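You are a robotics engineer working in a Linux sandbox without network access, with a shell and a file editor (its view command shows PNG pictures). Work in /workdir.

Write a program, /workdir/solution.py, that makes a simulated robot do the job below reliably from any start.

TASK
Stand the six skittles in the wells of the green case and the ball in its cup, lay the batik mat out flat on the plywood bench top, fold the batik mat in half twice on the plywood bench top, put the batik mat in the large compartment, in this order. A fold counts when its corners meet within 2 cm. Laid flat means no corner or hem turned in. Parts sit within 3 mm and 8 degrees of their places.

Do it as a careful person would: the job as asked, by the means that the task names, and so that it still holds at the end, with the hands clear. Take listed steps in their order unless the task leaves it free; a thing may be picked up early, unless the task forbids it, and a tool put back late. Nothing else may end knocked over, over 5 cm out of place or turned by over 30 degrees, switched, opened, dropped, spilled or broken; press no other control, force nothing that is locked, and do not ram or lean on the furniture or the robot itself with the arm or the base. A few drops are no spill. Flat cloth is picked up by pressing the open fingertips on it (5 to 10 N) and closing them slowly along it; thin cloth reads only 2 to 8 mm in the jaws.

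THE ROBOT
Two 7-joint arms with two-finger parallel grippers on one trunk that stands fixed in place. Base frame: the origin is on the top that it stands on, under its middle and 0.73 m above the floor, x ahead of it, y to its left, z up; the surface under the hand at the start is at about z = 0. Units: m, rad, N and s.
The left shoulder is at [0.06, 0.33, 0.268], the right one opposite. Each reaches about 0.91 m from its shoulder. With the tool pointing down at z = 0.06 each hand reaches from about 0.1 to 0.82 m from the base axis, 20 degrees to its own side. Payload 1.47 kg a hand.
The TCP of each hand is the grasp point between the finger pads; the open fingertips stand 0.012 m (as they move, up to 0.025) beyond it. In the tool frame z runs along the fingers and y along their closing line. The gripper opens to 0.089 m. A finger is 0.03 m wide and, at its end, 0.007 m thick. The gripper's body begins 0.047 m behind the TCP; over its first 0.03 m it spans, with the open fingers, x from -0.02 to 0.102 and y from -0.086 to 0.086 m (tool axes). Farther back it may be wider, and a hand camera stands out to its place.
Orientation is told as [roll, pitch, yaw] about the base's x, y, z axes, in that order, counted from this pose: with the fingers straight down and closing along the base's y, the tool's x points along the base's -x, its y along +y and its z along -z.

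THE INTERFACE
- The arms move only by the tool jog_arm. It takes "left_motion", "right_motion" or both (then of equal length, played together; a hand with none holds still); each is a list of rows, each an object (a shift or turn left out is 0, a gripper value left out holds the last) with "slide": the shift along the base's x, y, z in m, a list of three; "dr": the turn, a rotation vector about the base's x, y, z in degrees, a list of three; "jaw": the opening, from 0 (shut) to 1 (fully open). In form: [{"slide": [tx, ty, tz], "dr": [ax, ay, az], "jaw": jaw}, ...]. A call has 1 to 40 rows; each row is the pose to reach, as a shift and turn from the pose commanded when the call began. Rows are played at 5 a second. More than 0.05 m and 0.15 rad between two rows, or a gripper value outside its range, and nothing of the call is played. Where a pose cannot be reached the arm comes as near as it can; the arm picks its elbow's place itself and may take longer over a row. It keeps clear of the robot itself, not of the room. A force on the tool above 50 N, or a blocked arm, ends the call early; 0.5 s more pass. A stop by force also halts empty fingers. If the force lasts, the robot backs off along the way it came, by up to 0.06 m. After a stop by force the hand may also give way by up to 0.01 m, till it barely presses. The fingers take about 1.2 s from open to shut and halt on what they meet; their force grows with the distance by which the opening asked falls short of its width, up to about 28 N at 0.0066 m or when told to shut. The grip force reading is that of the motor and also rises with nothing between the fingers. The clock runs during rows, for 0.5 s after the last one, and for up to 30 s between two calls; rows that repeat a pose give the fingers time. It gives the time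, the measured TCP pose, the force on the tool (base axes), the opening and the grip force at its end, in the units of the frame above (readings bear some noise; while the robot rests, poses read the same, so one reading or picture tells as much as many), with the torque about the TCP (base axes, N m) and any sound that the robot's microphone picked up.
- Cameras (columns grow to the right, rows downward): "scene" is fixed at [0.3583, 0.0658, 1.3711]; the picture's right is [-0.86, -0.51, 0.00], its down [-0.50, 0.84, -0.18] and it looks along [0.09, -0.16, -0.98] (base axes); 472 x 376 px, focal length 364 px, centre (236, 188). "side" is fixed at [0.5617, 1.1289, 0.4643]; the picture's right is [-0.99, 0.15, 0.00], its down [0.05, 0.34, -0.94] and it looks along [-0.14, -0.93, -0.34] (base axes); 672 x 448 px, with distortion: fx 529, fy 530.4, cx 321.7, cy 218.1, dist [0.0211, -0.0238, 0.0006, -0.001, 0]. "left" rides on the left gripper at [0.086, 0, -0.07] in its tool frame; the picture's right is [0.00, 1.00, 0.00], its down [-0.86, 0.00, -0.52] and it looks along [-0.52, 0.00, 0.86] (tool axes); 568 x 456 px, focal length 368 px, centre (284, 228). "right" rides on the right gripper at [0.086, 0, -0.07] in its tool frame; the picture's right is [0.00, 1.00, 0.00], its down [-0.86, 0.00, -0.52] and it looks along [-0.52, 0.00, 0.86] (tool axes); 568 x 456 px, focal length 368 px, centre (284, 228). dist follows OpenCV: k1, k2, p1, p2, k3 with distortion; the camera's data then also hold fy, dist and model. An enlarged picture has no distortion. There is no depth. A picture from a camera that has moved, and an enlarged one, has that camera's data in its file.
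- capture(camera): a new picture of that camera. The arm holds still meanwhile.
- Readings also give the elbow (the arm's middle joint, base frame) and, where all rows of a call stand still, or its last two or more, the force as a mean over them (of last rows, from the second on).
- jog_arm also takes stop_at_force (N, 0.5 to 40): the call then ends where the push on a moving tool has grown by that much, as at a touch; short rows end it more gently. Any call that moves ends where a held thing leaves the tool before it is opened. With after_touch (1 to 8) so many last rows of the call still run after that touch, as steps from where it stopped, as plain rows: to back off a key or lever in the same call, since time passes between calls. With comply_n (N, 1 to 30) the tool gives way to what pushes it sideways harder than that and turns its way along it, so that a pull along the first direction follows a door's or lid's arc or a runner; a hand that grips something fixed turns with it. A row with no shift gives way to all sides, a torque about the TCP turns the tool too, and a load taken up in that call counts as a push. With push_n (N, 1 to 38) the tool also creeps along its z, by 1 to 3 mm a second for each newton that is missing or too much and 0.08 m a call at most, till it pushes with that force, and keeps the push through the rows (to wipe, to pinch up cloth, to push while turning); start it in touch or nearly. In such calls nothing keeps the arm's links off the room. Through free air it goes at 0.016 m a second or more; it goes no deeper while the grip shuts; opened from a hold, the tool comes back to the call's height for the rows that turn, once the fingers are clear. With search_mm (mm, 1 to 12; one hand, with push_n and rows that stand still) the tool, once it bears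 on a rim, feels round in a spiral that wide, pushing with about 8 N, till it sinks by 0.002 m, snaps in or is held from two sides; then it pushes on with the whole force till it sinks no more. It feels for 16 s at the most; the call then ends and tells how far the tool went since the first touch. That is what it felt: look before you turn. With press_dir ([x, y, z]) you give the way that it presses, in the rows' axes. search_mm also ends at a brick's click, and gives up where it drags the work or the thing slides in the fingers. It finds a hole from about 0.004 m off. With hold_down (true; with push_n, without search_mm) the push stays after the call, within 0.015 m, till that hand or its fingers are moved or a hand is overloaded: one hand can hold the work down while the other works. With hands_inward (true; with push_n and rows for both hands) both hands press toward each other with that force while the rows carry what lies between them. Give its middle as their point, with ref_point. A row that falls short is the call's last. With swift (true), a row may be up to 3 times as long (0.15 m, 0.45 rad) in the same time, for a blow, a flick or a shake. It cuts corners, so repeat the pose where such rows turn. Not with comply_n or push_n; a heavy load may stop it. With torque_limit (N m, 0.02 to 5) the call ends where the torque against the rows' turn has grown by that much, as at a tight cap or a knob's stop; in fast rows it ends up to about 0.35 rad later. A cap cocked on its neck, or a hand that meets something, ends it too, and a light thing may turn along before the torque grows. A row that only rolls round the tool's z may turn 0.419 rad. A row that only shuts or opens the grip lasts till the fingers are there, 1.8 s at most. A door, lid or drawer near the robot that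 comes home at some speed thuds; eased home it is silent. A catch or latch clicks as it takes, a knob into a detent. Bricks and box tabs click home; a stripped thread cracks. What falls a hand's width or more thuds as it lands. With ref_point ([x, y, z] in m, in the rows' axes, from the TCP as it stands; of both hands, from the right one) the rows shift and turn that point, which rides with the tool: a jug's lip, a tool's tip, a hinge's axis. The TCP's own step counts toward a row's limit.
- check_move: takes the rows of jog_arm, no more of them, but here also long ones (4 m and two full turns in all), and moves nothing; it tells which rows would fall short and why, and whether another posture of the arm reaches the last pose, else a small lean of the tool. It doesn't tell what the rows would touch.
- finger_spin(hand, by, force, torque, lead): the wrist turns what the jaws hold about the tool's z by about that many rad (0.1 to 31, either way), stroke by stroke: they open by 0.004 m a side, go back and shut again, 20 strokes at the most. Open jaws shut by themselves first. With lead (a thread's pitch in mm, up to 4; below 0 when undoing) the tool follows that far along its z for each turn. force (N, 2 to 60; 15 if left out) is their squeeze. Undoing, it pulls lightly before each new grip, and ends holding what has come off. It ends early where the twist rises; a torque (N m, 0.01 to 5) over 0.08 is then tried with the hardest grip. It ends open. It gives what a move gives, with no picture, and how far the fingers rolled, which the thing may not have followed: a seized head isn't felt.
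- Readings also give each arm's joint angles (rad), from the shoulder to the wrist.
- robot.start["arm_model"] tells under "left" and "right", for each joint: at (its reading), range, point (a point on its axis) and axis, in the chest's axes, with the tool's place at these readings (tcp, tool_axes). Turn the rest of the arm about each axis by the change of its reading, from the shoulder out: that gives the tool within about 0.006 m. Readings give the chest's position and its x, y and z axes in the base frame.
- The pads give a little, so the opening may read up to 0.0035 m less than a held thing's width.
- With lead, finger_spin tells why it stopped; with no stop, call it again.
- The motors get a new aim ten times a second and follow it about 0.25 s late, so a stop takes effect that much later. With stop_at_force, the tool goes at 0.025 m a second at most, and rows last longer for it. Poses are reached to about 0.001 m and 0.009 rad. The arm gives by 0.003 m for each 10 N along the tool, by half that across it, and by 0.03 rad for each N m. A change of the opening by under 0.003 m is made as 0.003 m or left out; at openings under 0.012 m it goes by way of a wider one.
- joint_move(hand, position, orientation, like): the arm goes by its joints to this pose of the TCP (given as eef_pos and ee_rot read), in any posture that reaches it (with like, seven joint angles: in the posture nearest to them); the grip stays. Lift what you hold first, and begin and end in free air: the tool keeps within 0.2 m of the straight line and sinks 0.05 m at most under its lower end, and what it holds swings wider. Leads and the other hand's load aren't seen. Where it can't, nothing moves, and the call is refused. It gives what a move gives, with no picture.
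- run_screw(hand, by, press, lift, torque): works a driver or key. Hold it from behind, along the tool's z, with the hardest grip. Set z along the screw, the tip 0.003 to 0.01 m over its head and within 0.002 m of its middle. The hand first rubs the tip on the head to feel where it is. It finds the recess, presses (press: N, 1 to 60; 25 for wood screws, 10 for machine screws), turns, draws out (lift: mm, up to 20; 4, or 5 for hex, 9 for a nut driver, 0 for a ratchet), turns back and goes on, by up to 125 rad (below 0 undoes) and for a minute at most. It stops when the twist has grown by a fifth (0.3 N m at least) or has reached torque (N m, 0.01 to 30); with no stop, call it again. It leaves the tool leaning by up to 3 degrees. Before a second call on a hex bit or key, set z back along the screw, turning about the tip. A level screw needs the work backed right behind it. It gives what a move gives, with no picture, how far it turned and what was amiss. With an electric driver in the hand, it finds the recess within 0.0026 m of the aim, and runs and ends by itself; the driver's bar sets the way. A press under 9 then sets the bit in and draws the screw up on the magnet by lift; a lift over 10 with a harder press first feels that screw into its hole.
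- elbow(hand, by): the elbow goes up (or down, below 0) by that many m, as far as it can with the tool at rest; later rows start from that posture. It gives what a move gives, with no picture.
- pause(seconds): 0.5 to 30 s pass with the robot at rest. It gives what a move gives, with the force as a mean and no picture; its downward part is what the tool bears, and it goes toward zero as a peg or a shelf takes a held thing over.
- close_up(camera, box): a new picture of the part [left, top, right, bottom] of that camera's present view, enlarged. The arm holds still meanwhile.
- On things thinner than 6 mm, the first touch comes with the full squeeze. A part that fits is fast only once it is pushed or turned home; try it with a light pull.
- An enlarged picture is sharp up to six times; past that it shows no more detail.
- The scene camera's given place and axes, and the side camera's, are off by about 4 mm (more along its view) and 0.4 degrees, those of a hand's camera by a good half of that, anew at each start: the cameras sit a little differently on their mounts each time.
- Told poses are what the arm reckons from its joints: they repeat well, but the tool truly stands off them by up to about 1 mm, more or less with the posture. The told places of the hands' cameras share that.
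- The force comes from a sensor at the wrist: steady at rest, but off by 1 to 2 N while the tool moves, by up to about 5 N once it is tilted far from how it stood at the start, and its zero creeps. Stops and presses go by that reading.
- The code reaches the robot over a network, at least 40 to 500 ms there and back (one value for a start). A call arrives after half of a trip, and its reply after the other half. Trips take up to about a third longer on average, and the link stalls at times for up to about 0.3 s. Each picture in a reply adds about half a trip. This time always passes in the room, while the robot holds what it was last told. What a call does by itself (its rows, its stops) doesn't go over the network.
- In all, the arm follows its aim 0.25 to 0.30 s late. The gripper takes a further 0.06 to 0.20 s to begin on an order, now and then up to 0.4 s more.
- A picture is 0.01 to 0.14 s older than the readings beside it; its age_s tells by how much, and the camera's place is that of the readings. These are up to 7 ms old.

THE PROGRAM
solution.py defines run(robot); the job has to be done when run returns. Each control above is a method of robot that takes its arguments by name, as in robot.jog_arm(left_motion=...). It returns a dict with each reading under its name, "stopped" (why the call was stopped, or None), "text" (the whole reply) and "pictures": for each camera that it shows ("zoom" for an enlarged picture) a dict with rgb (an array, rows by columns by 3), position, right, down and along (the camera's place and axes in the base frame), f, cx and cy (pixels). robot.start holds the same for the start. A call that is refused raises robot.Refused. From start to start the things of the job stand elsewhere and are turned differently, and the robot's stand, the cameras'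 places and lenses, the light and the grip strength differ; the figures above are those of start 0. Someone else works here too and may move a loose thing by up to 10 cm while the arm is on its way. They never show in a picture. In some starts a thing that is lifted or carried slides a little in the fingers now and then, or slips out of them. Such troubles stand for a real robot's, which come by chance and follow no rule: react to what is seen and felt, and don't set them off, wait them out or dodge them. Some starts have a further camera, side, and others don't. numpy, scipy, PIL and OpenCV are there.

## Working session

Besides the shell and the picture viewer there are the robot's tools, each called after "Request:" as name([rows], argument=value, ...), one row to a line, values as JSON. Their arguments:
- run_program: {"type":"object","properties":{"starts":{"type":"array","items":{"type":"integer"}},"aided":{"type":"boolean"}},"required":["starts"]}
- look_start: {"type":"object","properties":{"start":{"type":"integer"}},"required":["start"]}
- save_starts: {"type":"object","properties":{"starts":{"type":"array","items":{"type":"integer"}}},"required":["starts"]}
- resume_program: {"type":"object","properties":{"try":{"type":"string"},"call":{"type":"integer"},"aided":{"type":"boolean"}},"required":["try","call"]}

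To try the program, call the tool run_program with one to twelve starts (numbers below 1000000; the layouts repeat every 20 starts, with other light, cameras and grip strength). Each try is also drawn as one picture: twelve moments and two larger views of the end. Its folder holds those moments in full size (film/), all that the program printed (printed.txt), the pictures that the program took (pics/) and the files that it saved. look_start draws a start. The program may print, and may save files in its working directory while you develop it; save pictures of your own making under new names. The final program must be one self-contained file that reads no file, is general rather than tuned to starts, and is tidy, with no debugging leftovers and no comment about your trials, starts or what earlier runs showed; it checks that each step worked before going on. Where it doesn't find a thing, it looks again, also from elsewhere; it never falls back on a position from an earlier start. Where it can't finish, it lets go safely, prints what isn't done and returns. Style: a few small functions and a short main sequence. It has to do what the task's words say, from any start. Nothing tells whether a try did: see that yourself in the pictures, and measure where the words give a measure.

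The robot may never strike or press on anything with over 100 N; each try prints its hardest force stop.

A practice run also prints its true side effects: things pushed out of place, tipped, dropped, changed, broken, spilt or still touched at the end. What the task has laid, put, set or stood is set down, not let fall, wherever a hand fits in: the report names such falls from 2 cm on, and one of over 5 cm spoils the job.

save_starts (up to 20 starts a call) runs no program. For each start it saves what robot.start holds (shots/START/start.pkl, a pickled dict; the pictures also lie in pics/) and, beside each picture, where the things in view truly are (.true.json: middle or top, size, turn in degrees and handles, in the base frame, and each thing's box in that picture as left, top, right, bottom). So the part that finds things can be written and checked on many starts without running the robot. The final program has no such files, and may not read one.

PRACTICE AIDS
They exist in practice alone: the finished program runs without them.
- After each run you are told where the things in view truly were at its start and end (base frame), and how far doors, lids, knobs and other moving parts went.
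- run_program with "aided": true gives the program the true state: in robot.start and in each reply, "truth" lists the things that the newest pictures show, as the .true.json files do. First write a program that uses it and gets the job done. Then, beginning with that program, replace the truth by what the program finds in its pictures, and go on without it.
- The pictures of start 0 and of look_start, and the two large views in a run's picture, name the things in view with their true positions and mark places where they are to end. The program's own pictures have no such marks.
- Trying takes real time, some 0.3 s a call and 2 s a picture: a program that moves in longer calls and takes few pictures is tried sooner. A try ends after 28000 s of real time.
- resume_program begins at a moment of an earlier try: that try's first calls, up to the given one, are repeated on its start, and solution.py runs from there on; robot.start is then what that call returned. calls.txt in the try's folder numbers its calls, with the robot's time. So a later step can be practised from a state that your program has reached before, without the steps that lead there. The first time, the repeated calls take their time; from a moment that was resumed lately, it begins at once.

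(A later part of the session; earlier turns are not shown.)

View /workdir/dev/m1.png

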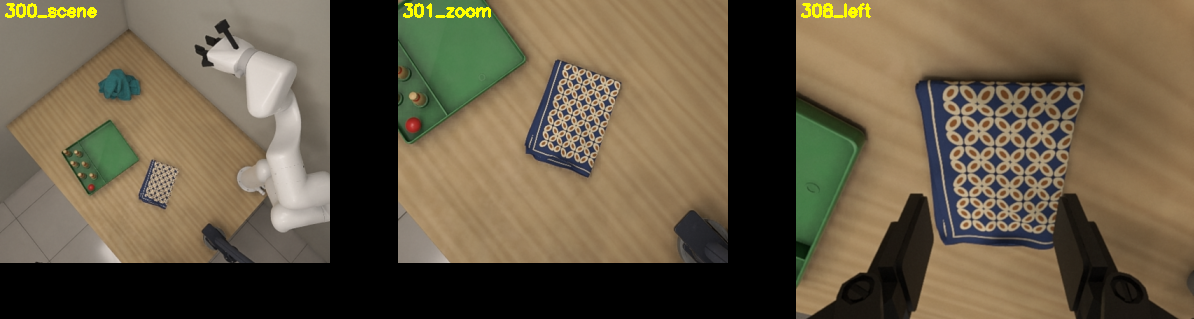

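```bash
cd /workdir/dev; wc -l parts/*; cat mk.sh; cat parts/a_head* parts/b_arm* parts/c_view*
```

```text
   83 parts/a_head.py
  256 parts/b_arm.py
   87 parts/c_view.py
   61 parts/d_bench.py
  145 parts/e_caseview.py
  234 parts/f_kit.py
  190 parts/m_matview.py
  232 parts/n_cloth.py
  133 parts/o_spread.py
   30 parts/p_fold.py
  101 parts/q_pack.py
   42 parts/r_main.py
   76 parts/z_dev.py
 1670 total
#!/bin/bash
# mk.sh main.py : solution = parts + dev hooks + given main
cd /workdir; cat dev/parts/[a-y]_*.py dev/parts/z_dev.py "$1" > solution.py; python3 -c "import ast;ast.parse(open('solution.py').read())"; date
import itertools

import cv2
import numpy as np
from scipy import ndimage, optimize
from scipy.spatial.transform import Rotation

HANDS = ("left", "right")
SIDE = {"left": 1, "right": -1}
OTHER = {"left": "right", "right": "left"}
UP = np.array([0.0, 0.0, 1.0])
RIGHT_ANGLE = np.pi / 2
FINGERS_DOWN = np.diag([-1.0, 1.0, -1.0])
FULL_OPENING = 0.0888
FINGERTIP = 0.0245                    # how far the nearly shut fingers reach beyond the TCP
WALL_Y = -0.465                       # the right arm stays on this side of the wall
POLE = np.array([-0.1, 0.0])          # the pole between the arms, at the height of the elbows
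SAFE_Z = 0.19                         # a TCP at this height passes over everything on the bench
PARKING = {"left": (0.38, 0.48, 0.48), "right": (0.5, -0.35, 0.64)}


class Trouble(Exception):
    """A step did not work out."""


# ---------------------------------------------------------------- geometry

def unit(v):
    return np.asarray(v, float) / max(np.linalg.norm(v), 1e-12)


def heading(angle):
    return np.array([np.cos(angle), np.sin(angle)])


def bearing(v):
    return np.arctan2(v[1], v[0])


def left_of(v):
    return np.array([-v[1], v[0]])


def wrap(angle):
    return (angle + np.pi) % (2 * np.pi) - np.pi


def at(xy, z):
    return np.array([xy[0], xy[1], z])


def gap(a, b):
    return float(np.linalg.norm(np.asarray(a) - b))


def turn(vector):
    return cv2.Rodrigues(np.asarray(vector, float))[0]


def turn_between(a, b):
    return Rotation.from_matrix(b @ a.T).as_rotvec()


def tool(camera_side, lean=0.0, toward=0.0):
    """Tool axes: the camera on the given bearing, the fingers leaning toward a bearing."""
    return turn(at(-lean * left_of(heading(toward)), 0)) @ turn(UP * (camera_side + np.pi)) @ FINGERS_DOWN


def between(a, b, step, twist=0.13):
    """How many rows it takes from pose a to pose b."""
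    return max(1, int(np.ceil(max(gap(a[0], b[0]) / step, np.linalg.norm(turn_between(a[1], b[1])) / twist))))


def line(a, b, rows):
    spin = turn_between(a[1], b[1])
    return [(a[0] + (b[0] - a[0]) * t, turn(spin * t) @ a[1]) for t in np.arange(1, rows + 1) / rows]


def row(a, b, width=None):
    """A row of a call that begins at pose a and reaches pose b."""
    jaw = {} if width is None else {"jaw": float(np.clip(width / FULL_OPENING, 0, 1))}
    return {"slide": (b[0] - a[0]).tolist(), "dr": np.degrees(turn_between(a[1], b[1])).tolist(), **jaw}



# ---------------------------------------------------------------- the arms

class Arm:
    """Kinematics of one arm, to foresee its posture along a move."""

    def __init__(self, start, hand):
        model, chest = start["arm_model"][hand], np.array(start["chest position"])
        self.zero, self.range = np.array(model["at"]), np.array(model["range"])
        self.points, self.axes = model["point"] + chest, np.array([unit(a) for a in model["axis"]])
        self.tcp, self.tool_axes = model["tcp"] + chest, np.array(model["tool_axes"]).T
        self.shoulder = self.points[0]
        self.swivels = (0.65, 0.85, 0.45, 1.05, 0.25) if hand == "right" else (0.0, 0.3, -0.3)

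    def outward(self, p):
        return bearing(p[:2] - self.shoulder[:2])

    def twist(self, p, camera_side):
        """How far the wrist is turned from the middle of its range with the camera on this bearing."""
        return wrap(camera_side - self.outward(p) + self.swivels[0])

    def radius(self, p):
        return np.linalg.norm(np.asarray(p)[..., :2] - self.shoulder[:2], axis=-1)

    def leaning(self, place, axes):
        """A pose with the tool leaning outward as far as the arm needs to reach it."""
        for lean in np.radians(np.arange(0, 61, 3)):
            leant = turn(at(-lean * left_of(heading(self.outward(place))), 0)) @ axes
            if gap(place - 0.25 * leant[:, 2], self.shoulder) < 0.705:
                break
        return place, leant

    def forward(self, q):
        rot, shift, points, axes = np.eye(3), np.zeros(3), np.zeros((7, 3)), np.zeros((7, 3))
        for i in range(7):
            points[i], axes[i] = rot @ self.points[i] + shift, rot @ self.axes[i]
            step = turn(axes[i] * (q[i] - self.zero[i]))
            rot, shift = step @ rot, step @ (shift - points[i]) + points[i]
        return rot @ self.tcp + shift, rot @ self.tool_axes, points, axes

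    def solve(self, q, pose, swivel=None):
        """The joint angles nearest to q for a pose, with the elbow swung left by swivel; or None."""
        q = np.array(q, float)
        for _ in range(40):
            p, rot, points, axes = self.forward(q)
            error = np.r_[pose[0] - p, turn_between(rot, pose[1])]
            jacobian = np.vstack([np.cross(axes, p - points).T, axes.T])
            if swivel is not None:
                reach, upper = unit(points[4] - points[0]), points[3] - points[0]
                side = unit(np.cross(UP, reach))
                error = np.r_[error, np.linalg.norm(np.cross(reach, upper)) * np.sin(swivel) - side @ upper]
                jacobian = np.vstack([jacobian, np.r_[np.cross(axes[:3], points[3] - points[:3]) @ side, np.zeros(4)]])
            if np.abs(error[:6]).max() < 3e-4 and np.abs(error).max() < 3e-3:
                return q
            change = jacobian.T @ np.linalg.solve(jacobian @ jacobian.T + 1e-4 * np.eye(len(error)), error)
            q += change * min(1.0, 0.4 / np.abs(change).max())
        return None

    def swivel(self, q):
        """How far the elbow is swung to the left of its highest place."""
        points = self.forward(q)[2]
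        reach, upper = unit(points[4] - points[0]), points[3] - points[0]
        side = unit(np.cross(UP, reach))
        return np.arctan2(side @ upper, np.cross(reach, side) @ upper)

    def strayed(self, q):
        """Whether the right elbow has drifted toward the wall or the pole."""
        swivel = self.swivel(q)
        return self.swivels[0] and (swivel < 0.35 or swivel > 0.7 and gap(self.forward(q)[2][3, :2], POLE) < 0.17)

    def tucked(self, q):
        """The posture with a strayed elbow swung back, else q itself."""
        if self.strayed(q):
            better = self.solve(q, self.forward(q)[:2], 0.7 if self.swivel(q) < 0.5 else 0.45)
            if self.sound(better):
                return better
        return q

    def clearance(self, q):
        """How far the arm's links stay from the wall, the pole and the things on the bench."""
        _, _, points, axes = self.forward(q)
        knuckle = points[4] + axes[4] * ((points[3] - points[4]) @ axes[4])
        widest = min(min(points[3, 1], knuckle[1]) - 0.07 * axes[3, 1], points[4, 1] - 0.05 * axes[5, 1]) - 0.055
        return min(widest - WALL_Y, points[3, 2] - 0.2, gap(points[3, :2], POLE) - 0.14)

    def sound(self, q, margin=0.0):
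        if q is None or q[3] < 0.6 or min((q - self.range[:, 0]).min(), (self.range[:, 1] - q).min()) < 0.08:
            return False
        return self.clearance(q) > margin

    def follow(self, q, poses, margin=0.0):
        """The posture after the arm has followed these poses from q, or None if it can't."""
        for pose in poses:
            q = self.solve(self.tucked(q), pose)
            if not self.sound(q, margin):
                return None
        return q

    def rows_till_tuck(self, q, poses):
        """How many of these poses the arm can follow before its elbow needs seeing to."""
        for rows, pose in enumerate(poses, 1):
            q = self.solve(q, pose)
            if q is None or self.strayed(q):
                return rows
        return len(poses)

    def postures(self, pose, now):
        """Sound elbow-up postures for a pose, the preferred ones first."""
        wrist = pose[0] - 0.25 * pose[1][:, 2]
        if gap(wrist, self.shoulder) > 0.73:
            return
        seed = np.array([np.sign(self.axes[0, 2]) * self.outward(wrist), 0.1, 0, 1.8, 0, 1.25, 0])
        _, rot, _, axes = self.forward(seed)
        seed[6] = np.arctan2(np.cross(rot[:, 0], pose[1][:, 0]) @ axes[6], rot[:, 0] @ pose[1][:, 0])
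        for swivel in self.swivels:
            q = self.solve(seed, pose, swivel)
            if q is not None:
                twins = [np.r_[wrap(t[:3]), t[3:6], wrap(t[6])] for t in (q, np.r_[q[0] + np.pi, -q[1], q[2] + np.pi, q[3:]])]
                yield from sorted(filter(self.sound, twins), key=lambda t: gap(t, now))

    def posture(self, pose, now, then=()):
        """A posture for a pose that is safely reached from `now` and lets the poses in `then` follow, or None."""
        least = min(self.clearance(now), 0) - 0.002
        safe = [q for q in self.postures(pose, now)
                if all(self.clearance(now + t * (q - now)) > least for t in np.linspace(0, 1, 12))]
        return next((q for margin in (0.02, 0) for q in safe if self.follow(q, then, margin) is not None), None)


class Rig:
    """The robot: its latest readings, checked moves and pictures."""

    def __init__(self, robot):
        self.robot, self.now = robot, robot.start
        self.arms = {hand: Arm(robot.start, hand) for hand in HANDS}
        self.scene = robot.start["pictures"]["scene"]
        self.errors = {"scene": np.zeros(3), **{hand: sideways_error(robot.start["pictures"][hand]) for hand in HANDS}}

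    def pose(self, hand):
        return (np.array(self.now[hand + "_eef_pos"]),
                Rotation.from_euler("xyz", self.now[hand + "_ee_rot"]).as_matrix() @ FINGERS_DOWN)

    def place(self, hand):
        return self.pose(hand)[0]

    def joints(self, hand):
        return np.array(self.now[hand + "_joint angles"])

    def opening(self, hand):
        return self.now[hand + "_opening"]

    def order(self, name, **arguments):
        try:
            reply = getattr(self.robot, name)(**arguments)
        except self.robot.Refused as refusal:
            raise Trouble(f"{name} was refused: {refusal}")
        if "left_eef_pos" in reply:
            self.now = reply
        return reply

    def picture(self, camera):
        return remount(self.order("capture", camera=camera)["pictures"][camera], self.errors[camera])

    def close_up(self, place, radius):
        """An enlarged scene picture of a round patch of the bench."""
        size = np.array(self.scene["rgb"].shape[1::-1])
        rim = project(self.scene, [at(place + radius * heading(a), 0) for a in np.arange(0, 6.28, 0.5)])
        half = size / 2 * min(1.0, (np.ptp(rim, axis=0) / size).max())
        middle = np.clip((rim.min(0) + rim.max(0)) / 2, half, size - half)
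        box = np.r_[middle - half, middle + half].round().astype(int).tolist()
        return remount(self.order("close_up", camera="scene", box=box)["pictures"]["zoom"], self.errors["scene"])

    def jaws(self, widths, rows=1, rest=0, poses=None, **options):
        """Take the fingers to {hand: opening} in even steps, then rest. The hands follow {hand: pose for an opening}."""
        motions = {}
        for hand, width in widths.items():
            steps = np.r_[np.linspace(self.opening(hand), width, rows + 1), [width] * rest]
            path = [poses[hand](step) if poses else self.pose(hand) for step in steps]
            motions[hand + "_motion"] = [row(path[0], pose, step) for pose, step in zip(path[1:], steps[1:])]
        return not self.order("jog_arm", **motions, **options)["stopped"]

    def tuck(self, hand):
        """Swing a strayed elbow back, with the tool at rest."""
        arm, q = self.arms[hand], self.joints(hand)
        rise = arm.forward(arm.tucked(q))[2][3, 2] - arm.forward(q)[2][3, 2]
        if abs(rise) > 0.01 and arm.swivel(q) > 0.08:
            self.order("elbow", hand=hand, by=float(rise))

    def swing(self, hand, pose, then=()):
        """Go by the joints through free air, into a posture that suits the poses that come next."""
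        q = self.arms[hand].posture(pose, self.joints(hand), then)
        if q is None:
            raise Trouble(f"the {hand} hand can't reach {np.round(pose[0], 2)}")
        angles = Rotation.from_matrix(pose[1] @ FINGERS_DOWN).as_euler("xyz")
        self.order("joint_move", hand=hand, position=pose[0].tolist(), orientation=angles.tolist(), like=q.tolist())
        if gap(self.place(hand), pose[0]) > 0.01:
            raise Trouble(f"the {hand} hand was held up on its way")

    def paths(self, waypoints, step):
        """One pose a row for each hand, along straight lines through waypoints {hand: (place, axes)}."""
        here = {hand: self.pose(hand) for hand in HANDS if any(hand in w for w in waypoints)}
        paths = {hand: [] for hand in here}
        for waypoint in waypoints:
            goal = {hand: tuple(old if new is None else np.array(new, float)
                                for old, new in zip(here[hand], waypoint.get(hand, (None, None)))) for hand in here}
            rows = max(between(here[hand], goal[hand], step) for hand in here)
            for hand in here:
                paths[hand] += line(here[hand], goal[hand], rows)
            here = goal
        return paths

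    def move(self, *waypoints, step=0.04, width=None, **options):
        """Move along straight lines; tells whether the hands got there unstopped."""
        paths = self.paths(waypoints, step)
        for hand, path in paths.items():
            low = self.place(hand)[2] < 0.09
            if self.arms[hand].follow(self.joints(hand), path, -0.01 * low) is None:
                if low:
                    raise Trouble(f"the {hand} arm can't follow its path")
                self.swing(hand, self.pose(hand), path)
        while any(paths.values()):
            for hand in paths:
                self.tuck(hand)
            rows = min(self.arms[hand].rows_till_tuck(self.joints(hand), path[:40]) for hand, path in paths.items())
            motions = {hand + "_motion": [row(self.pose(hand), pose, width) for pose in path[:rows]]
                       for hand, path in paths.items()}
            reply = self.order("jog_arm", **motions, **options)
            if reply["stopped"] or any(gap(self.place(hand), path[rows - 1][0]) > 0.008 for hand, path in paths.items()):
                return False
            paths = {hand: path[rows:] for hand, path in paths.items()}
        return True

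    def go(self, *waypoints, **options):
        """A move that must not be stopped."""
        if not self.move(*waypoints, **options):
            raise Trouble(f"a move ended early ({self.now.get('stopped') or 'it fell short'})")

    def rise(self, hands, z):
        low = {hand: self.arms[hand].leaning(at(self.place(hand), z), self.pose(hand)[1])
               for hand in hands if self.place(hand)[2] < z - 0.01}
        if low:
            self.go(low)

    def travel(self, goals, then=None, width=None):
        """Take empty hands over everything on the bench to {hand: (place, axes)}, ready for the poses in `then`."""
        self.rise(goals, SAFE_Z)
        for hand, (place, axes) in goals.items():
            over = self.arms[hand].leaning(at(place, SAFE_Z), axes) if place[2] < SAFE_Z else (place, axes)
            self.swing(hand, over, [(place, axes), *(then or {}).get(hand, [])])
        if width is not None or any(place[2] < SAFE_Z for place, _ in goals.values()):
            self.go(goals, width=width)

    def park(self, *hands):
        """Hold the hands high and to the sides, out of the scene camera's way."""
        goals = {hand: (np.array(PARKING[hand]), tool(0.0, 1.1)) for hand in hands}
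        self.travel({hand: goal for hand, goal in goals.items() if gap(self.place(hand), goal[0]) > 0.02})

# ---------------------------------------------------------------- pictures

def project(picture, points):
    d = np.asarray(points) - picture["position"]
    depth = np.maximum(d @ picture["along"], 1e-3)
    return np.stack([picture["cx"] - 0.5 + picture["f"] * (d @ picture["right"]) / depth,
                     picture["cy"] - 0.5 + picture["f"] * (d @ picture["down"]) / depth], -1)


def sight(picture, pixels):
    """The rays through pixels, not of unit length."""
    pixels = np.asarray(pixels, float) + 0.5 - (picture["cx"], picture["cy"])
    return picture["along"] + (pixels[..., :1] * picture["right"] + pixels[..., 1:] * picture["down"]) / picture["f"]


def on_level(picture, pixels, z):
    rays = sight(picture, pixels)
    return picture["position"][:2] + rays[..., :2] * (z - picture["position"][2]) / np.minimum(rays[..., 2:], -1e-3)


def remount(picture, error):
    """A picture with its camera shifted along its own axes."""
    return dict(picture, position=picture["position"] + error @ [picture["right"], picture["down"], picture["along"]])


def sideways_error(picture):
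    """How far a hand's camera sits to the side of its told place, from the mirror line of the fingers."""
    light = picture["rgb"].max(-1).astype(np.float32)
    dark = np.clip(2 - light[int(0.68 * len(light)):] / (0.3 * np.median(light)), 0, 1)
    edges = np.gradient(cv2.GaussianBlur(dark, (0, 0), 1), axis=1)
    shift = min(range(-50, 51), key=lambda s: (edges * np.roll(edges[:, ::-1], s, 1)).sum())
    return np.array([-0.125 * shift / 2 / picture["f"], 0, 0])


def climb(score, start, steps):
    """The nearby parameters with the highest score."""
    simplex = np.vstack([np.zeros(len(start)), np.eye(len(start))])
    best = optimize.minimize(lambda x: -score(start + x * steps), simplex[0], method="Nelder-Mead",
                             options={"initial_simplex": simplex, "xatol": 0.03, "adaptive": len(start) > 4})
    return start + best.x * steps


def sample(image, pixels):
    pixels = np.asarray(pixels)
    return ndimage.map_coordinates(image, [pixels[..., 1], pixels[..., 0]], order=1, cval=np.nan)


def disc(radius):
    return cv2.getStructuringElement(cv2.MORPH_ELLIPSE, (2 * int(radius) + 1,) * 2)


def tints(picture):
    """Blue over red and blue over green as logarithms, both zero on the plywood; and the brightness."""
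    smooth = cv2.GaussianBlur(picture["rgb"].astype(np.float32), (0, 0), 0.7)
    log = np.log(smooth + 6)
    u, v, light = log[..., 2] - log[..., 0], log[..., 2] - log[..., 1], smooth.max(-1)
    rows, columns = np.indices(u.shape)
    x, y = np.moveaxis(on_level(picture, np.stack([columns, rows], -1), 0.0), -1, 0)
    warm = (x > 0.1) & (x < 1.0) & (abs(y) < 0.35) & (u < -0.2) & (u > -1.1) & (v < -0.1) & (v > u) & (light > 45)
    if warm.sum() < 500:
        return u + 0.55, v + 0.36, light
    counts, edges = np.histogram(u[warm], 36, (-1.1, -0.2))
    wood = warm & (abs(u - edges[counts.argmax()] - 0.0125) < 0.05)
    return u - np.median(u[wood]), v - np.median(v[wood]), light


class Plan:
    """A picture redrawn as a map of a level plane: columns run along x, rows along y."""

    def __init__(self, picture, middle, half, z=0.002, cell=0.001):
        self.cell, self.origin = cell, np.asarray(middle[:2]) - half
        steps = np.arange(int(2 * half / cell)) * cell
        x, y = np.meshgrid(self.origin[0] + steps, self.origin[1] + steps)
        self.pixels = project(picture, np.stack([x, y, np.full_like(x, z)], -1)).astype(np.float32)
        self.u, self.v, self.light = (self.redraw(image) for image in tints(picture))
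        self.seen = self.light > 0

    def redraw(self, image):
        return cv2.remap(image.astype(np.float32), self.pixels, None, cv2.INTER_LINEAR)

    def places(self, cells):
        return self.origin + np.asarray(cells) * self.cell

    def read(self, image, places):
        return sample(image.astype(np.float32, copy=False), (np.asarray(places) - self.origin) / self.cell)
```

```bash
cd /workdir/dev; cat parts/m_matview* parts/n_cloth*
```

```text
# ---------------------------------------------------------------- seeing the mat

LONG, SHORT = 0.41, 0.29              # the mat's sides


class Spot:
    """A point on the mat's outline and the direction into the cloth from it."""

    def __init__(self, tip, inward, score=0.0, alone=False):
        self.tip, self.inward, self.score, self.alone = tip, unit(inward), score, alone
        self.clean = score > 0.8 and alone


class End(Spot):
    """The middle of an end of the flat or folded mat."""

    def __init__(self, tip, inward, half_width):
        super().__init__(tip, inward)
        self.half_width = half_width


class MatView(Plan):
    """The mat in one picture: its outline and the corners that lie on the bare bench."""

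    def __init__(self, picture, middle, half=0.35):
        super().__init__(picture, middle, half)
        self.outline, self.corners = None, []
        indigo = (self.u > 0.5) & (self.v > 0.42) & (self.v > 0.5 * self.u) & (self.light > 12)
        indigo = cv2.morphologyEx(indigo.astype(np.uint8), cv2.MORPH_OPEN, disc(1))
        if indigo.sum() < 200:
            return
        self.blue = np.clip(self.u / np.percentile(self.u[indigo > 0], 70), 0, 1.1)
        green = (self.u > 0.2) & (self.v < 0.3 * self.u)
        printed = (cv2.dilate(indigo, disc(16)) > 0) & (abs(self.u) > 0.12) & ~green & (self.light > 35)
        printed = cv2.erode(cv2.morphologyEx(printed.astype(np.uint8) | indigo, cv2.MORPH_CLOSE, disc(3)), disc(3))
        cloth = (printed > 0) | (self.blue > 0.5) & (cv2.dilate(indigo, disc(2)) > 0)
        cloth = cv2.morphologyEx(cloth.astype(np.uint8), cv2.MORPH_CLOSE, disc(5))
        outlines = cv2.findContours(cloth, cv2.RETR_EXTERNAL, cv2.CHAIN_APPROX_NONE)[0]
        outlines = [o for o in outlines if cv2.contourArea(o) > 1500 and self.patterned(o)]
        if outlines:
            best = max(outlines, key=cv2.contourArea)
            self.mask = cv2.drawContours(np.zeros_like(indigo), [best], -1, 1, -1)
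            self.outline = self.places(best[::-1, 0])
            self.area = self.mask.sum() * self.cell ** 2
            self.middle = self.places(ndimage.center_of_mass(self.mask)[::-1])
            self.whole = not (self.mask & ~ndimage.binary_erosion(self.seen, iterations=4)).any()
            self.corners = self.find_corners()

    def patterned(self, outline):
        inside = cv2.drawContours(np.zeros(self.u.shape, np.uint8), [outline], -1, 1, -1) > 0
        return (self.u[inside] < 0).mean() > 0.02

    def hemmed(self, stations, inward):
        """How clearly (0 to 1) the hem's cream line shows just inside each of these points of the outline."""
        depths = np.arange(-0.005, 0.0155, 0.001)
        profile = np.nan_to_num(self.read(self.blue, stations[:, None] + depths[:, None] * np.atleast_2d(inward)[:, None]))
        dip = np.max([np.minimum(profile[:, k - 3], profile[:, k + 3]) - profile[:, k] for k in range(9, 18)], 0)
        return np.clip(dip / 0.2, 0, 1) * (profile[:, 7:9].max(1) > 0.65)

    def alone(self, tip, a, b):
        """Whether the bench is bare beside both hems of a corner, where the fingers come down."""
        steps, offs = np.arange(0, 0.046, 0.005)[:, None, None], np.array([0.007, 0.013, 0.019])[:, None]
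        beside = np.r_[tip + steps * a - offs * left_of(a), tip + steps * b + offs * left_of(b)]
        return np.nan_to_num(self.read(self.mask, beside)).mean() < 0.06

    def find_corners(self):
        """The corners of the outline, those that best show themselves as the mat's own first."""
        ring, n = self.outline, len(self.outline)
        back, ahead = np.roll(ring, 22, 0) - ring, np.roll(ring, -22, 0) - ring
        inner = np.arctan2(ahead[:, 0] * back[:, 1] - ahead[:, 1] * back[:, 0], (ahead * back).sum(1)) % (2 * np.pi)
        found = []
        for i in np.flatnonzero((inner < 2.3) & (inner == ndimage.minimum_filter1d(inner, 35, mode="wrap"))):
            fits = [self.fit_corner([ring[(i + way * np.arange(skip, skip + 20)) % n] for way in (1, -1)], ring[i])
                    for skip in (4, 13)]
            best = max(filter(None, fits), key=lambda corner: corner.score, default=None)
            if best and not any(gap(best.tip, corner.tip) < 0.015 for corner in found):
                found.append(best)
        return sorted(found, key=lambda corner: -corner.score - corner.alone)

    def fit_corner(self, sides, apex):
        """The corner between two pieces of the outline that lead away from its apex, or None."""
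        ways = [np.linalg.svd(side - side.mean(0))[2][0] for side in sides]
        a, b = (way * np.sign(way @ (side[-1] - side[0])) for way, side in zip(ways, sides))
        if not 0.6 < (bearing(b) - bearing(a)) % (2 * np.pi) < 2.1:
            return None
        tip = sides[0].mean(0) + a * np.linalg.solve(np.c_[a, -b], sides[1].mean(0) - sides[0].mean(0))[0]
        score = min(self.hemmed(sides[0][2:], left_of(a)).mean(), self.hemmed(sides[1][2:], -left_of(b)).mean())
        if gap(tip, apex) < 0.02:
            return Spot(tip + max((apex - tip) @ unit(a + b), 0) * unit(a + b), a + b, score, self.alone(tip, a, b))

    def spot(self, tip):
        """The corner at a point of the outline, or else that point with the way into the cloth."""
        for corner in self.corners:
            if gap(corner.tip, tip) < 0.012:
                return corner
        cells = self.places(np.argwhere(self.mask)[:, ::-1])
        return Spot(tip, cells[np.linalg.norm(cells - tip, axis=1) < 0.04].mean(0) - tip)

    def match(self, spot):
        """A spot that was seen in another picture, as it lies in this one; None if it isn't there."""
        if self.outline is None:
            return None
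        near = self.outline[np.linalg.norm(self.outline - spot.tip, axis=1) < 0.03]
        same = [c for c in self.corners if gap(c.tip, spot.tip) < 0.03 and c.inward @ spot.inward > 0.8
                and c.score > spot.score - 0.6]
        if same:
            return min(same, key=lambda c: gap(c.tip, spot.tip))
        return self.spot(near[np.argmin(near @ spot.inward)]) if len(near) else None

    def match_side(self, spot):
        """A spot on a straight side of the mat that was seen in another picture, as it lies in this one."""
        if self.outline is None:
            return None
        depth, along = ((self.outline - spot.tip) @ np.c_[spot.inward, left_of(spot.inward)]).T
        near = (abs(depth) < 0.03) & (abs(along) < 0.035)
        if near.sum() < 30:
            return None
        slope, shift = np.polyfit(along[near], depth[near], 1)
        return Spot(spot.tip + shift * spot.inward, spot.inward - slope * left_of(spot.inward))

    def match_end(self, spot):
        """The middle of an end of the mat that was seen in another picture, as it lies in this one."""
        end = self.match_side(spot)
        if end is None:
            return None
        depth, along = ((self.outline - end.tip) @ np.c_[spot.inward, left_of(spot.inward)]).T
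        sides = [along[(abs(depth - 0.05) < 0.02) & (abs(along - way * spot.half_width) < 0.025)] for way in (1, -1)]
        if min(map(len, sides)) < 15:
            return None
        return End(end.tip + np.mean([np.median(side) for side in sides]) * left_of(spot.inward), spot.inward, spot.half_width)

    def rectangle(self):
        """The rectangle that most of the outline follows: a frame with its long sides running left, and its half sides."""
        middle, sides, angle = cv2.minAreaRect(np.float32(self.outline * 1000))
        rough = Frame(np.array(middle) / 1000, heading(np.radians(angle + 90 * (sides[0] > sides[1]))))
        def fit(x):
            offsets = (abs(rough.moved(x[:3]).local(self.outline[::3])) - x[3:]).max(1)
            return np.exp(-(offsets / 0.004) ** 2).sum() - np.maximum(abs(offsets), 0.004).sum() * 10
        x = climb(fit, np.r_[0, 0, 0, np.sort(sides) / 2000 - 0.002], np.array([0.003, 0.003, 0.015, 0.003, 0.003]))
        return rough.moved(x[:3]), x[3:]

    def flaws(self):
        """How far the outline stays from each corner of its rectangle, and from its sides at most."""
        frame, half = self.rectangle()
        outline = frame.local(self.outline)
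        corners = [np.linalg.norm(outline - half * (i, j), axis=1).min() for i in (-1, 1) for j in (-1, 1)]
        return np.reshape(corners, (2, 2)), abs((abs(outline) - half).max(1)).max()

    def bare_stretch(self):
        """The longest stretch of the outline along which no hem shows."""
        ring = ndimage.gaussian_filter1d(self.outline, 3, axis=0, mode="wrap")
        along = np.roll(ring, -5, 0) - np.roll(ring, 5, 0)
        bare = self.hemmed(ring, left_of(along.T).T / np.linalg.norm(along, axis=1, keepdims=True)) < 0.5
        bare = ndimage.uniform_filter1d(bare.astype(float), 15, mode="wrap") > 0.6
        runs = ndimage.label(np.r_[bare, bare])[0]
        return np.bincount(runs.ravel())[1:].max(initial=0) * self.cell

    def lies_open(self):
        """Whether the mat is spread out, though a corner or a hem may be turned in."""
        return self.area > 0.8 * LONG * SHORT and gap(2 * self.rectangle()[1], (SHORT, LONG)) < 0.045

    def lies_flat(self, slack=1):
        corners, sides = self.flaws()
        return (self.area > 0.96 * LONG * SHORT and max(corners.max(), sides) < 0.012 * slack
                and self.bare_stretch() < 0.04 * slack)

    def lies_folded(self, short, long):
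        """Whether the layers lie so evenly that the outline is a rectangle with these sides."""
        corners, sides = self.flaws()
        return abs(2 * self.rectangle()[1] - (short, long)).max() < 0.012 and max(corners.max(), sides) < 0.015


def busyness(plan):
    """Large where small dark blue and light warm patches alternate, as in the mat's print."""
    shade, blue = (image - cv2.GaussianBlur(image, (0, 0), 2.5) for image in (np.log(plan.light + 10), plan.u))
    busy = np.sqrt(np.maximum(-shade * blue, 0))
    busy[cv2.dilate(((plan.u > 0.25) & (plan.v < 0.35 * plan.u) | ~plan.seen).astype(np.uint8), disc(2)) > 0] = 0
    return ndimage.percentile_filter(cv2.blur(busy, (3, 3)), 25, 21)


def spot_mat(picture):
    """The middle of the mat in a whole scene picture, or None."""
    plan = Plan(picture, (0.5, 0.0), 0.65, z=0.01, cell=0.003)
    busy = busyness(plan)
    busy[:, :int((0.14 - plan.origin[0]) / plan.cell)] = 0
    labels = ndimage.label(busy > max(0.35 * busy.max(), 0.02))[0]
    best = labels.flat[busy.argmax()]
    return plan.places(ndimage.center_of_mass(labels == best)[::-1]) if best else None



# ---------------------------------------------------------------- handling the mat

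TOUCH_Z = 0.026                       # height of the TCP when the shut fingertips are on the bench
UNROLL_Z = 0.06                       # a hem that is let go this high unrolls and falls flat


class Pinch:
    """A small loop of cloth at a corner. One finger comes down outside it, the other so deep inside.

    camera is the side of the closing line that the hand's camera is on, 1 for left and -1 for right.
    facing is the way into the cloth, as ahead and left of the site, when both hands carry the mat."""

    find, thinnest = staticmethod(MatView.match), 0.0014

    def __init__(self, spot, camera, depth=0.034, facing=None):
        self.spot, self.camera, self.depth, self.facing = spot, camera, depth, facing

    def width(self):
        return self.depth + 0.009

    def place(self):
        return self.spot.tip + (self.depth - self.width() / 2) * self.spot.inward

    def axes(self, inward):
        return tool(bearing(inward) + self.camera * RIGHT_ANGLE)

    def pose(self, z):
        """The hand's pose with the fingers open."""
        return at(self.place(), z), self.axes(self.spot.inward)

    def closing(self, width):
        """The hand's pose on the bench when the fingers have closed to this width."""
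        return self.pose(TOUCH_Z)


class HemPinch(Pinch):
    """A pinch across a straight hem."""

    find = staticmethod(MatView.match_side)


class StackPinch(Pinch):
    """A pinch across an end of the folded mat. The inner finger stays put on the layers, and the tool leans
    so that the outer finger runs on the bench and gathers them all."""

    find = staticmethod(MatView.match_end)

    def __init__(self, spot, camera, depth, layers):
        super().__init__(spot, camera, depth)
        self.height, self.thinnest = 0.001 * layers, 0.0017 * layers - 0.001

    def closing(self, width):
        width, inward = max(width, 0.008), self.spot.inward
        lean = np.arcsin(self.height / (width + 0.007))
        place = self.spot.tip + (self.depth - width / 2 - FINGERTIP * np.sin(lean)) * inward
        return at(place, TOUCH_Z), tool(bearing(inward) + self.camera * RIGHT_ANGLE, lean, bearing(inward))


class RidgePinch(Pinch):
    """A pinch with both fingers on the cloth, which raises a ridge that runs in from the middle of an end."""

    find, offset = staticmethod(MatView.match_end), 0.0

    def width(self):
        return 0.04

    def place(self):
        return self.spot.tip + self.depth * self.spot.inward + self.offset

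    def axes(self, inward):
        return tool(bearing(self.camera * inward))


class TuftPinch(RidgePinch):
    """A pinch anywhere on the cloth."""

    find = staticmethod(lambda view, spot: spot)


class Cloth:
    """Taking, carrying and letting go of the mat."""

    def __init__(self, rig, kit):
        self.rig, self.kit, self.held = rig, kit, {}
        self.bench = self.site = self.lanes = None

    def choose_sites(self):
        """Find room to spread the mat, and for each hand a lane to draw it out along."""
        bench = self.bench = Bench(self.rig, self.rig.picture("scene"))
        a, b = SHORT / 2 + 0.015, LONG / 2
        cover = [(i * a, j * b) for i in (-1, 0, 1) for j in (-1, -0.5, 0, 0.5, 1)]
        grips = {hand: [(i * a, s * (b - 0.015)) for i in (-1, 1)] for hand, s in SIDE.items()}
        self.site, self.lanes = bench.site(cover, grips, [25, *range(0, 65, 5)]), {}
        for hand, s in SIDE.items():
            cover = [(i * w, s * (0.24 - t)) for t, w in ((0, 0.03), (0.15, 0.07), (0.3, 0.1), (0.48, 0.06)) for i in (-1, 1)]
            grips = {hand: [(0, s * 0.24), (0, -s * 0.2)], OTHER[hand]: [(0, -s * 0.17)]}
            self.lanes[hand] = bench.site(cover, grips, [5, *range(-20, 31, 5)])

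    def look(self, around=None):
        """The mat in an enlarged scene picture."""
        for elsewhere in (self.site.origin, self.kit.case.origin, None):
            if around is None:
                around = spot_mat(self.rig.picture("scene"))
            for _ in range(0 if around is None else 3):
                view = MatView(self.rig.close_up(around, 0.27), around)
                show(view)
                if view.outline is None:
                    break
                if view.whole:
                    return view
                around = view.middle
            around = elsewhere
        raise Trouble("the mat is not to be seen")

    def look_from(self, hand, spot, find):
        """A spot of the mat as the hand's own camera finds it."""
        seen = find(MatView(self.rig.picture(hand), spot.tip, 0.19), spot)
        if seen is None:
            raise Trouble("the mat is no longer where it was")
        log("take", hand, spot.tip, "->", seen.tip, round(np.degrees(bearing(seen.inward))), round(seen.score, 2), seen.alone)
        return seen

    def reaches(self, hand, spot):
        return (0.24 < self.rig.arms[hand].radius(spot.tip) < 0.7 and spot.tip[1] > WALL_Y + 0.09
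                and self.bench.room_at(spot.tip) > 0.035)

    def twist(self, hand, pinch):
        place, axes = pinch.pose(0)
        return abs(self.rig.arms[hand].twist(place, bearing(axes[:, 0])))

    def easier(self, hand, pinch, bias=0.0):
        """The pinch with the camera on the side that twists the wrist less, by more than the bias."""
        if self.twist(hand, pinch) > RIGHT_ANGLE + bias:
            pinch.camera *= -1
        return pinch

    def squeeze(self, pinches):
        """Press the open fingers on the bench and close them along it; tells which hands caught too little."""
        rig, widths = self.rig, {hand: pinch.width() for hand, pinch in pinches.items()}
        rig.go({hand: pinch.pose(0.058) for hand, pinch in pinches.items()}, step=0.03, width=max(widths.values()))
        down = {hand: pinch.closing(pinch.width()) for hand, pinch in pinches.items()}
        rig.move({hand: (place + 0.004 * UP, axes) for hand, (place, axes) in down.items()}, stop_at_force=10)
        rig.jaws(widths, rest=3, push_n=7)
        if any(rig.place(hand)[2] > TOUCH_Z + 0.017 for hand in pinches):
            raise Trouble("the fingers came down on something")
        for _ in range(5):
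            if rig.jaws(dict.fromkeys(pinches, 0.0), int(1 + max(map(rig.opening, pinches)) / 0.005), 2,
                        {hand: pinch.closing for hand, pinch in pinches.items()}, push_n=7):
                break
        rig.move({hand: (at(rig.place(hand), 0.047), pinch.axes(pinch.spot.inward)) for hand, pinch in pinches.items()})
        return [hand for hand, pinch in pinches.items() if not self.holds(hand, pinch.thinnest)]

    def holds(self, hand, thinnest=0.0007):
        return thinnest < self.rig.opening(hand) < 0.022

    def take(self, pinches, then=None):
        """Pinch up the mat at {hand: pinch}, with arms that can go on along {hand: poses}, if these are given."""
        rig = self.rig
        if then is None:
            then = {hand: [self.easier(hand, pinch, 0.9).pose(z) for z in (0.1, 0.02, 0.1, 0.17)] for hand, pinch in pinches.items()}
        rig.travel({hand: pinch.pose(0.17) for hand, pinch in pinches.items()}, then, 0.04)
        for _ in range(5):
            for hand, pinch in pinches.items():
                pinch.spot = self.look_from(hand, pinch.spot, pinch.find)
            self.held.update(pinches)
            pinches = {hand: pinches[hand] for hand in self.squeeze(pinches)}
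            if not pinches:
                return
            self.let_go(*pinches, height=0.17)
            for pinch in pinches.values():
                pinch.depth += 0.004
        raise Trouble("the mat could not be pinched")

    def carry(self, *waypoints, **options):
        self.rig.go(*waypoints, **options)
        if not all(map(self.holds, self.held)):
            raise Trouble("the mat slipped out of the fingers")

    def let_go(self, *hands, height=SAFE_Z, width=FULL_OPENING):
        """Open the fingers close over the bench and lift them out."""
        rig = self.rig
        if any(rig.place(hand)[2] > UNROLL_Z + 0.02 for hand in hands):
            rig.move({hand: (at(rig.place(hand), UNROLL_Z), None) for hand in hands})
        rig.jaws({hand: min(self.held.pop(hand).width(), width) for hand in hands}, rows=3)
        rig.rise(hands, height)

    def comb(self, spots):
        """Stroke the shut fingertips out toward the corners at {hand: spot}, just over the cloth, and press them down."""
        rig = self.rig
        pinches = {hand: self.easier(hand, Pinch(spot, 1)) for hand, spot in spots.items()}
        def over(depth, z):
            return {hand: (at(spot.tip + depth * spot.inward, z), pinches[hand].axes(spot.inward)) for hand, spot in spots.items()}
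        rig.travel(over(0.065, 0.06), {hand: [pose] for hand, pose in over(0.015, 0.02).items()}, 0.0)
        rig.go(over(0.065, TOUCH_Z + 0.004), step=0.015)
        for depth in (0.032, 0.016):
            rig.move(over(depth, TOUCH_Z + 0.004), step=0.006)
            rig.jaws(dict.fromkeys(spots, 0.0), rest=14, push_n=10)
            rig.move(over(depth, TOUCH_Z + 0.012))
            rig.move(over(depth, TOUCH_Z + 0.004))
        rig.rise(spots, 0.06)

    def span(self):
        return gap(self.rig.place("left"), self.rig.place("right"))

    def both(self, ahead, span, z):
        """Both hands over the site, so far apart."""
        site, poses = self.site, {}
        for hand, s in SIDE.items():
            pinch = self.held[hand]
            inward = site(*(pinch.facing or (0, -s))) - site.origin
            poses[hand] = self.rig.arms[hand].leaning(at(site(ahead, s * span / 2), z), pinch.axes(inward))
        return poses

    def stretch(self):
        """Lift the mat between both hands and draw them apart till it is taut; gives their distance."""
        span = min(self.span(), 0.42) - 0.02
        self.rig.rise(HANDS, 0.12)
        self.carry(self.both(0, span, 0.3))
        self.rig.move(self.both(0, 0.48, 0.3), stop_at_force=3)
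        log("span", self.span())
        true_mat()
        return self.span()

    def lay(self, span, drop, way, end, low=UNROLL_Z):
        """Draw the mat that hangs so far down between both hands onto the site, moving ahead (1) or back (-1)."""
        def short_of(distance, z):
            return self.both(end - way * distance, span, z)
        self.carry(short_of(drop + 0.04, drop + 0.05))
        self.carry(short_of(drop + 0.04, drop + 0.033), short_of(drop - 0.025, drop + 0.005),
                   short_of(0.015, low + 0.01), short_of(0, low), step=0.025)
```

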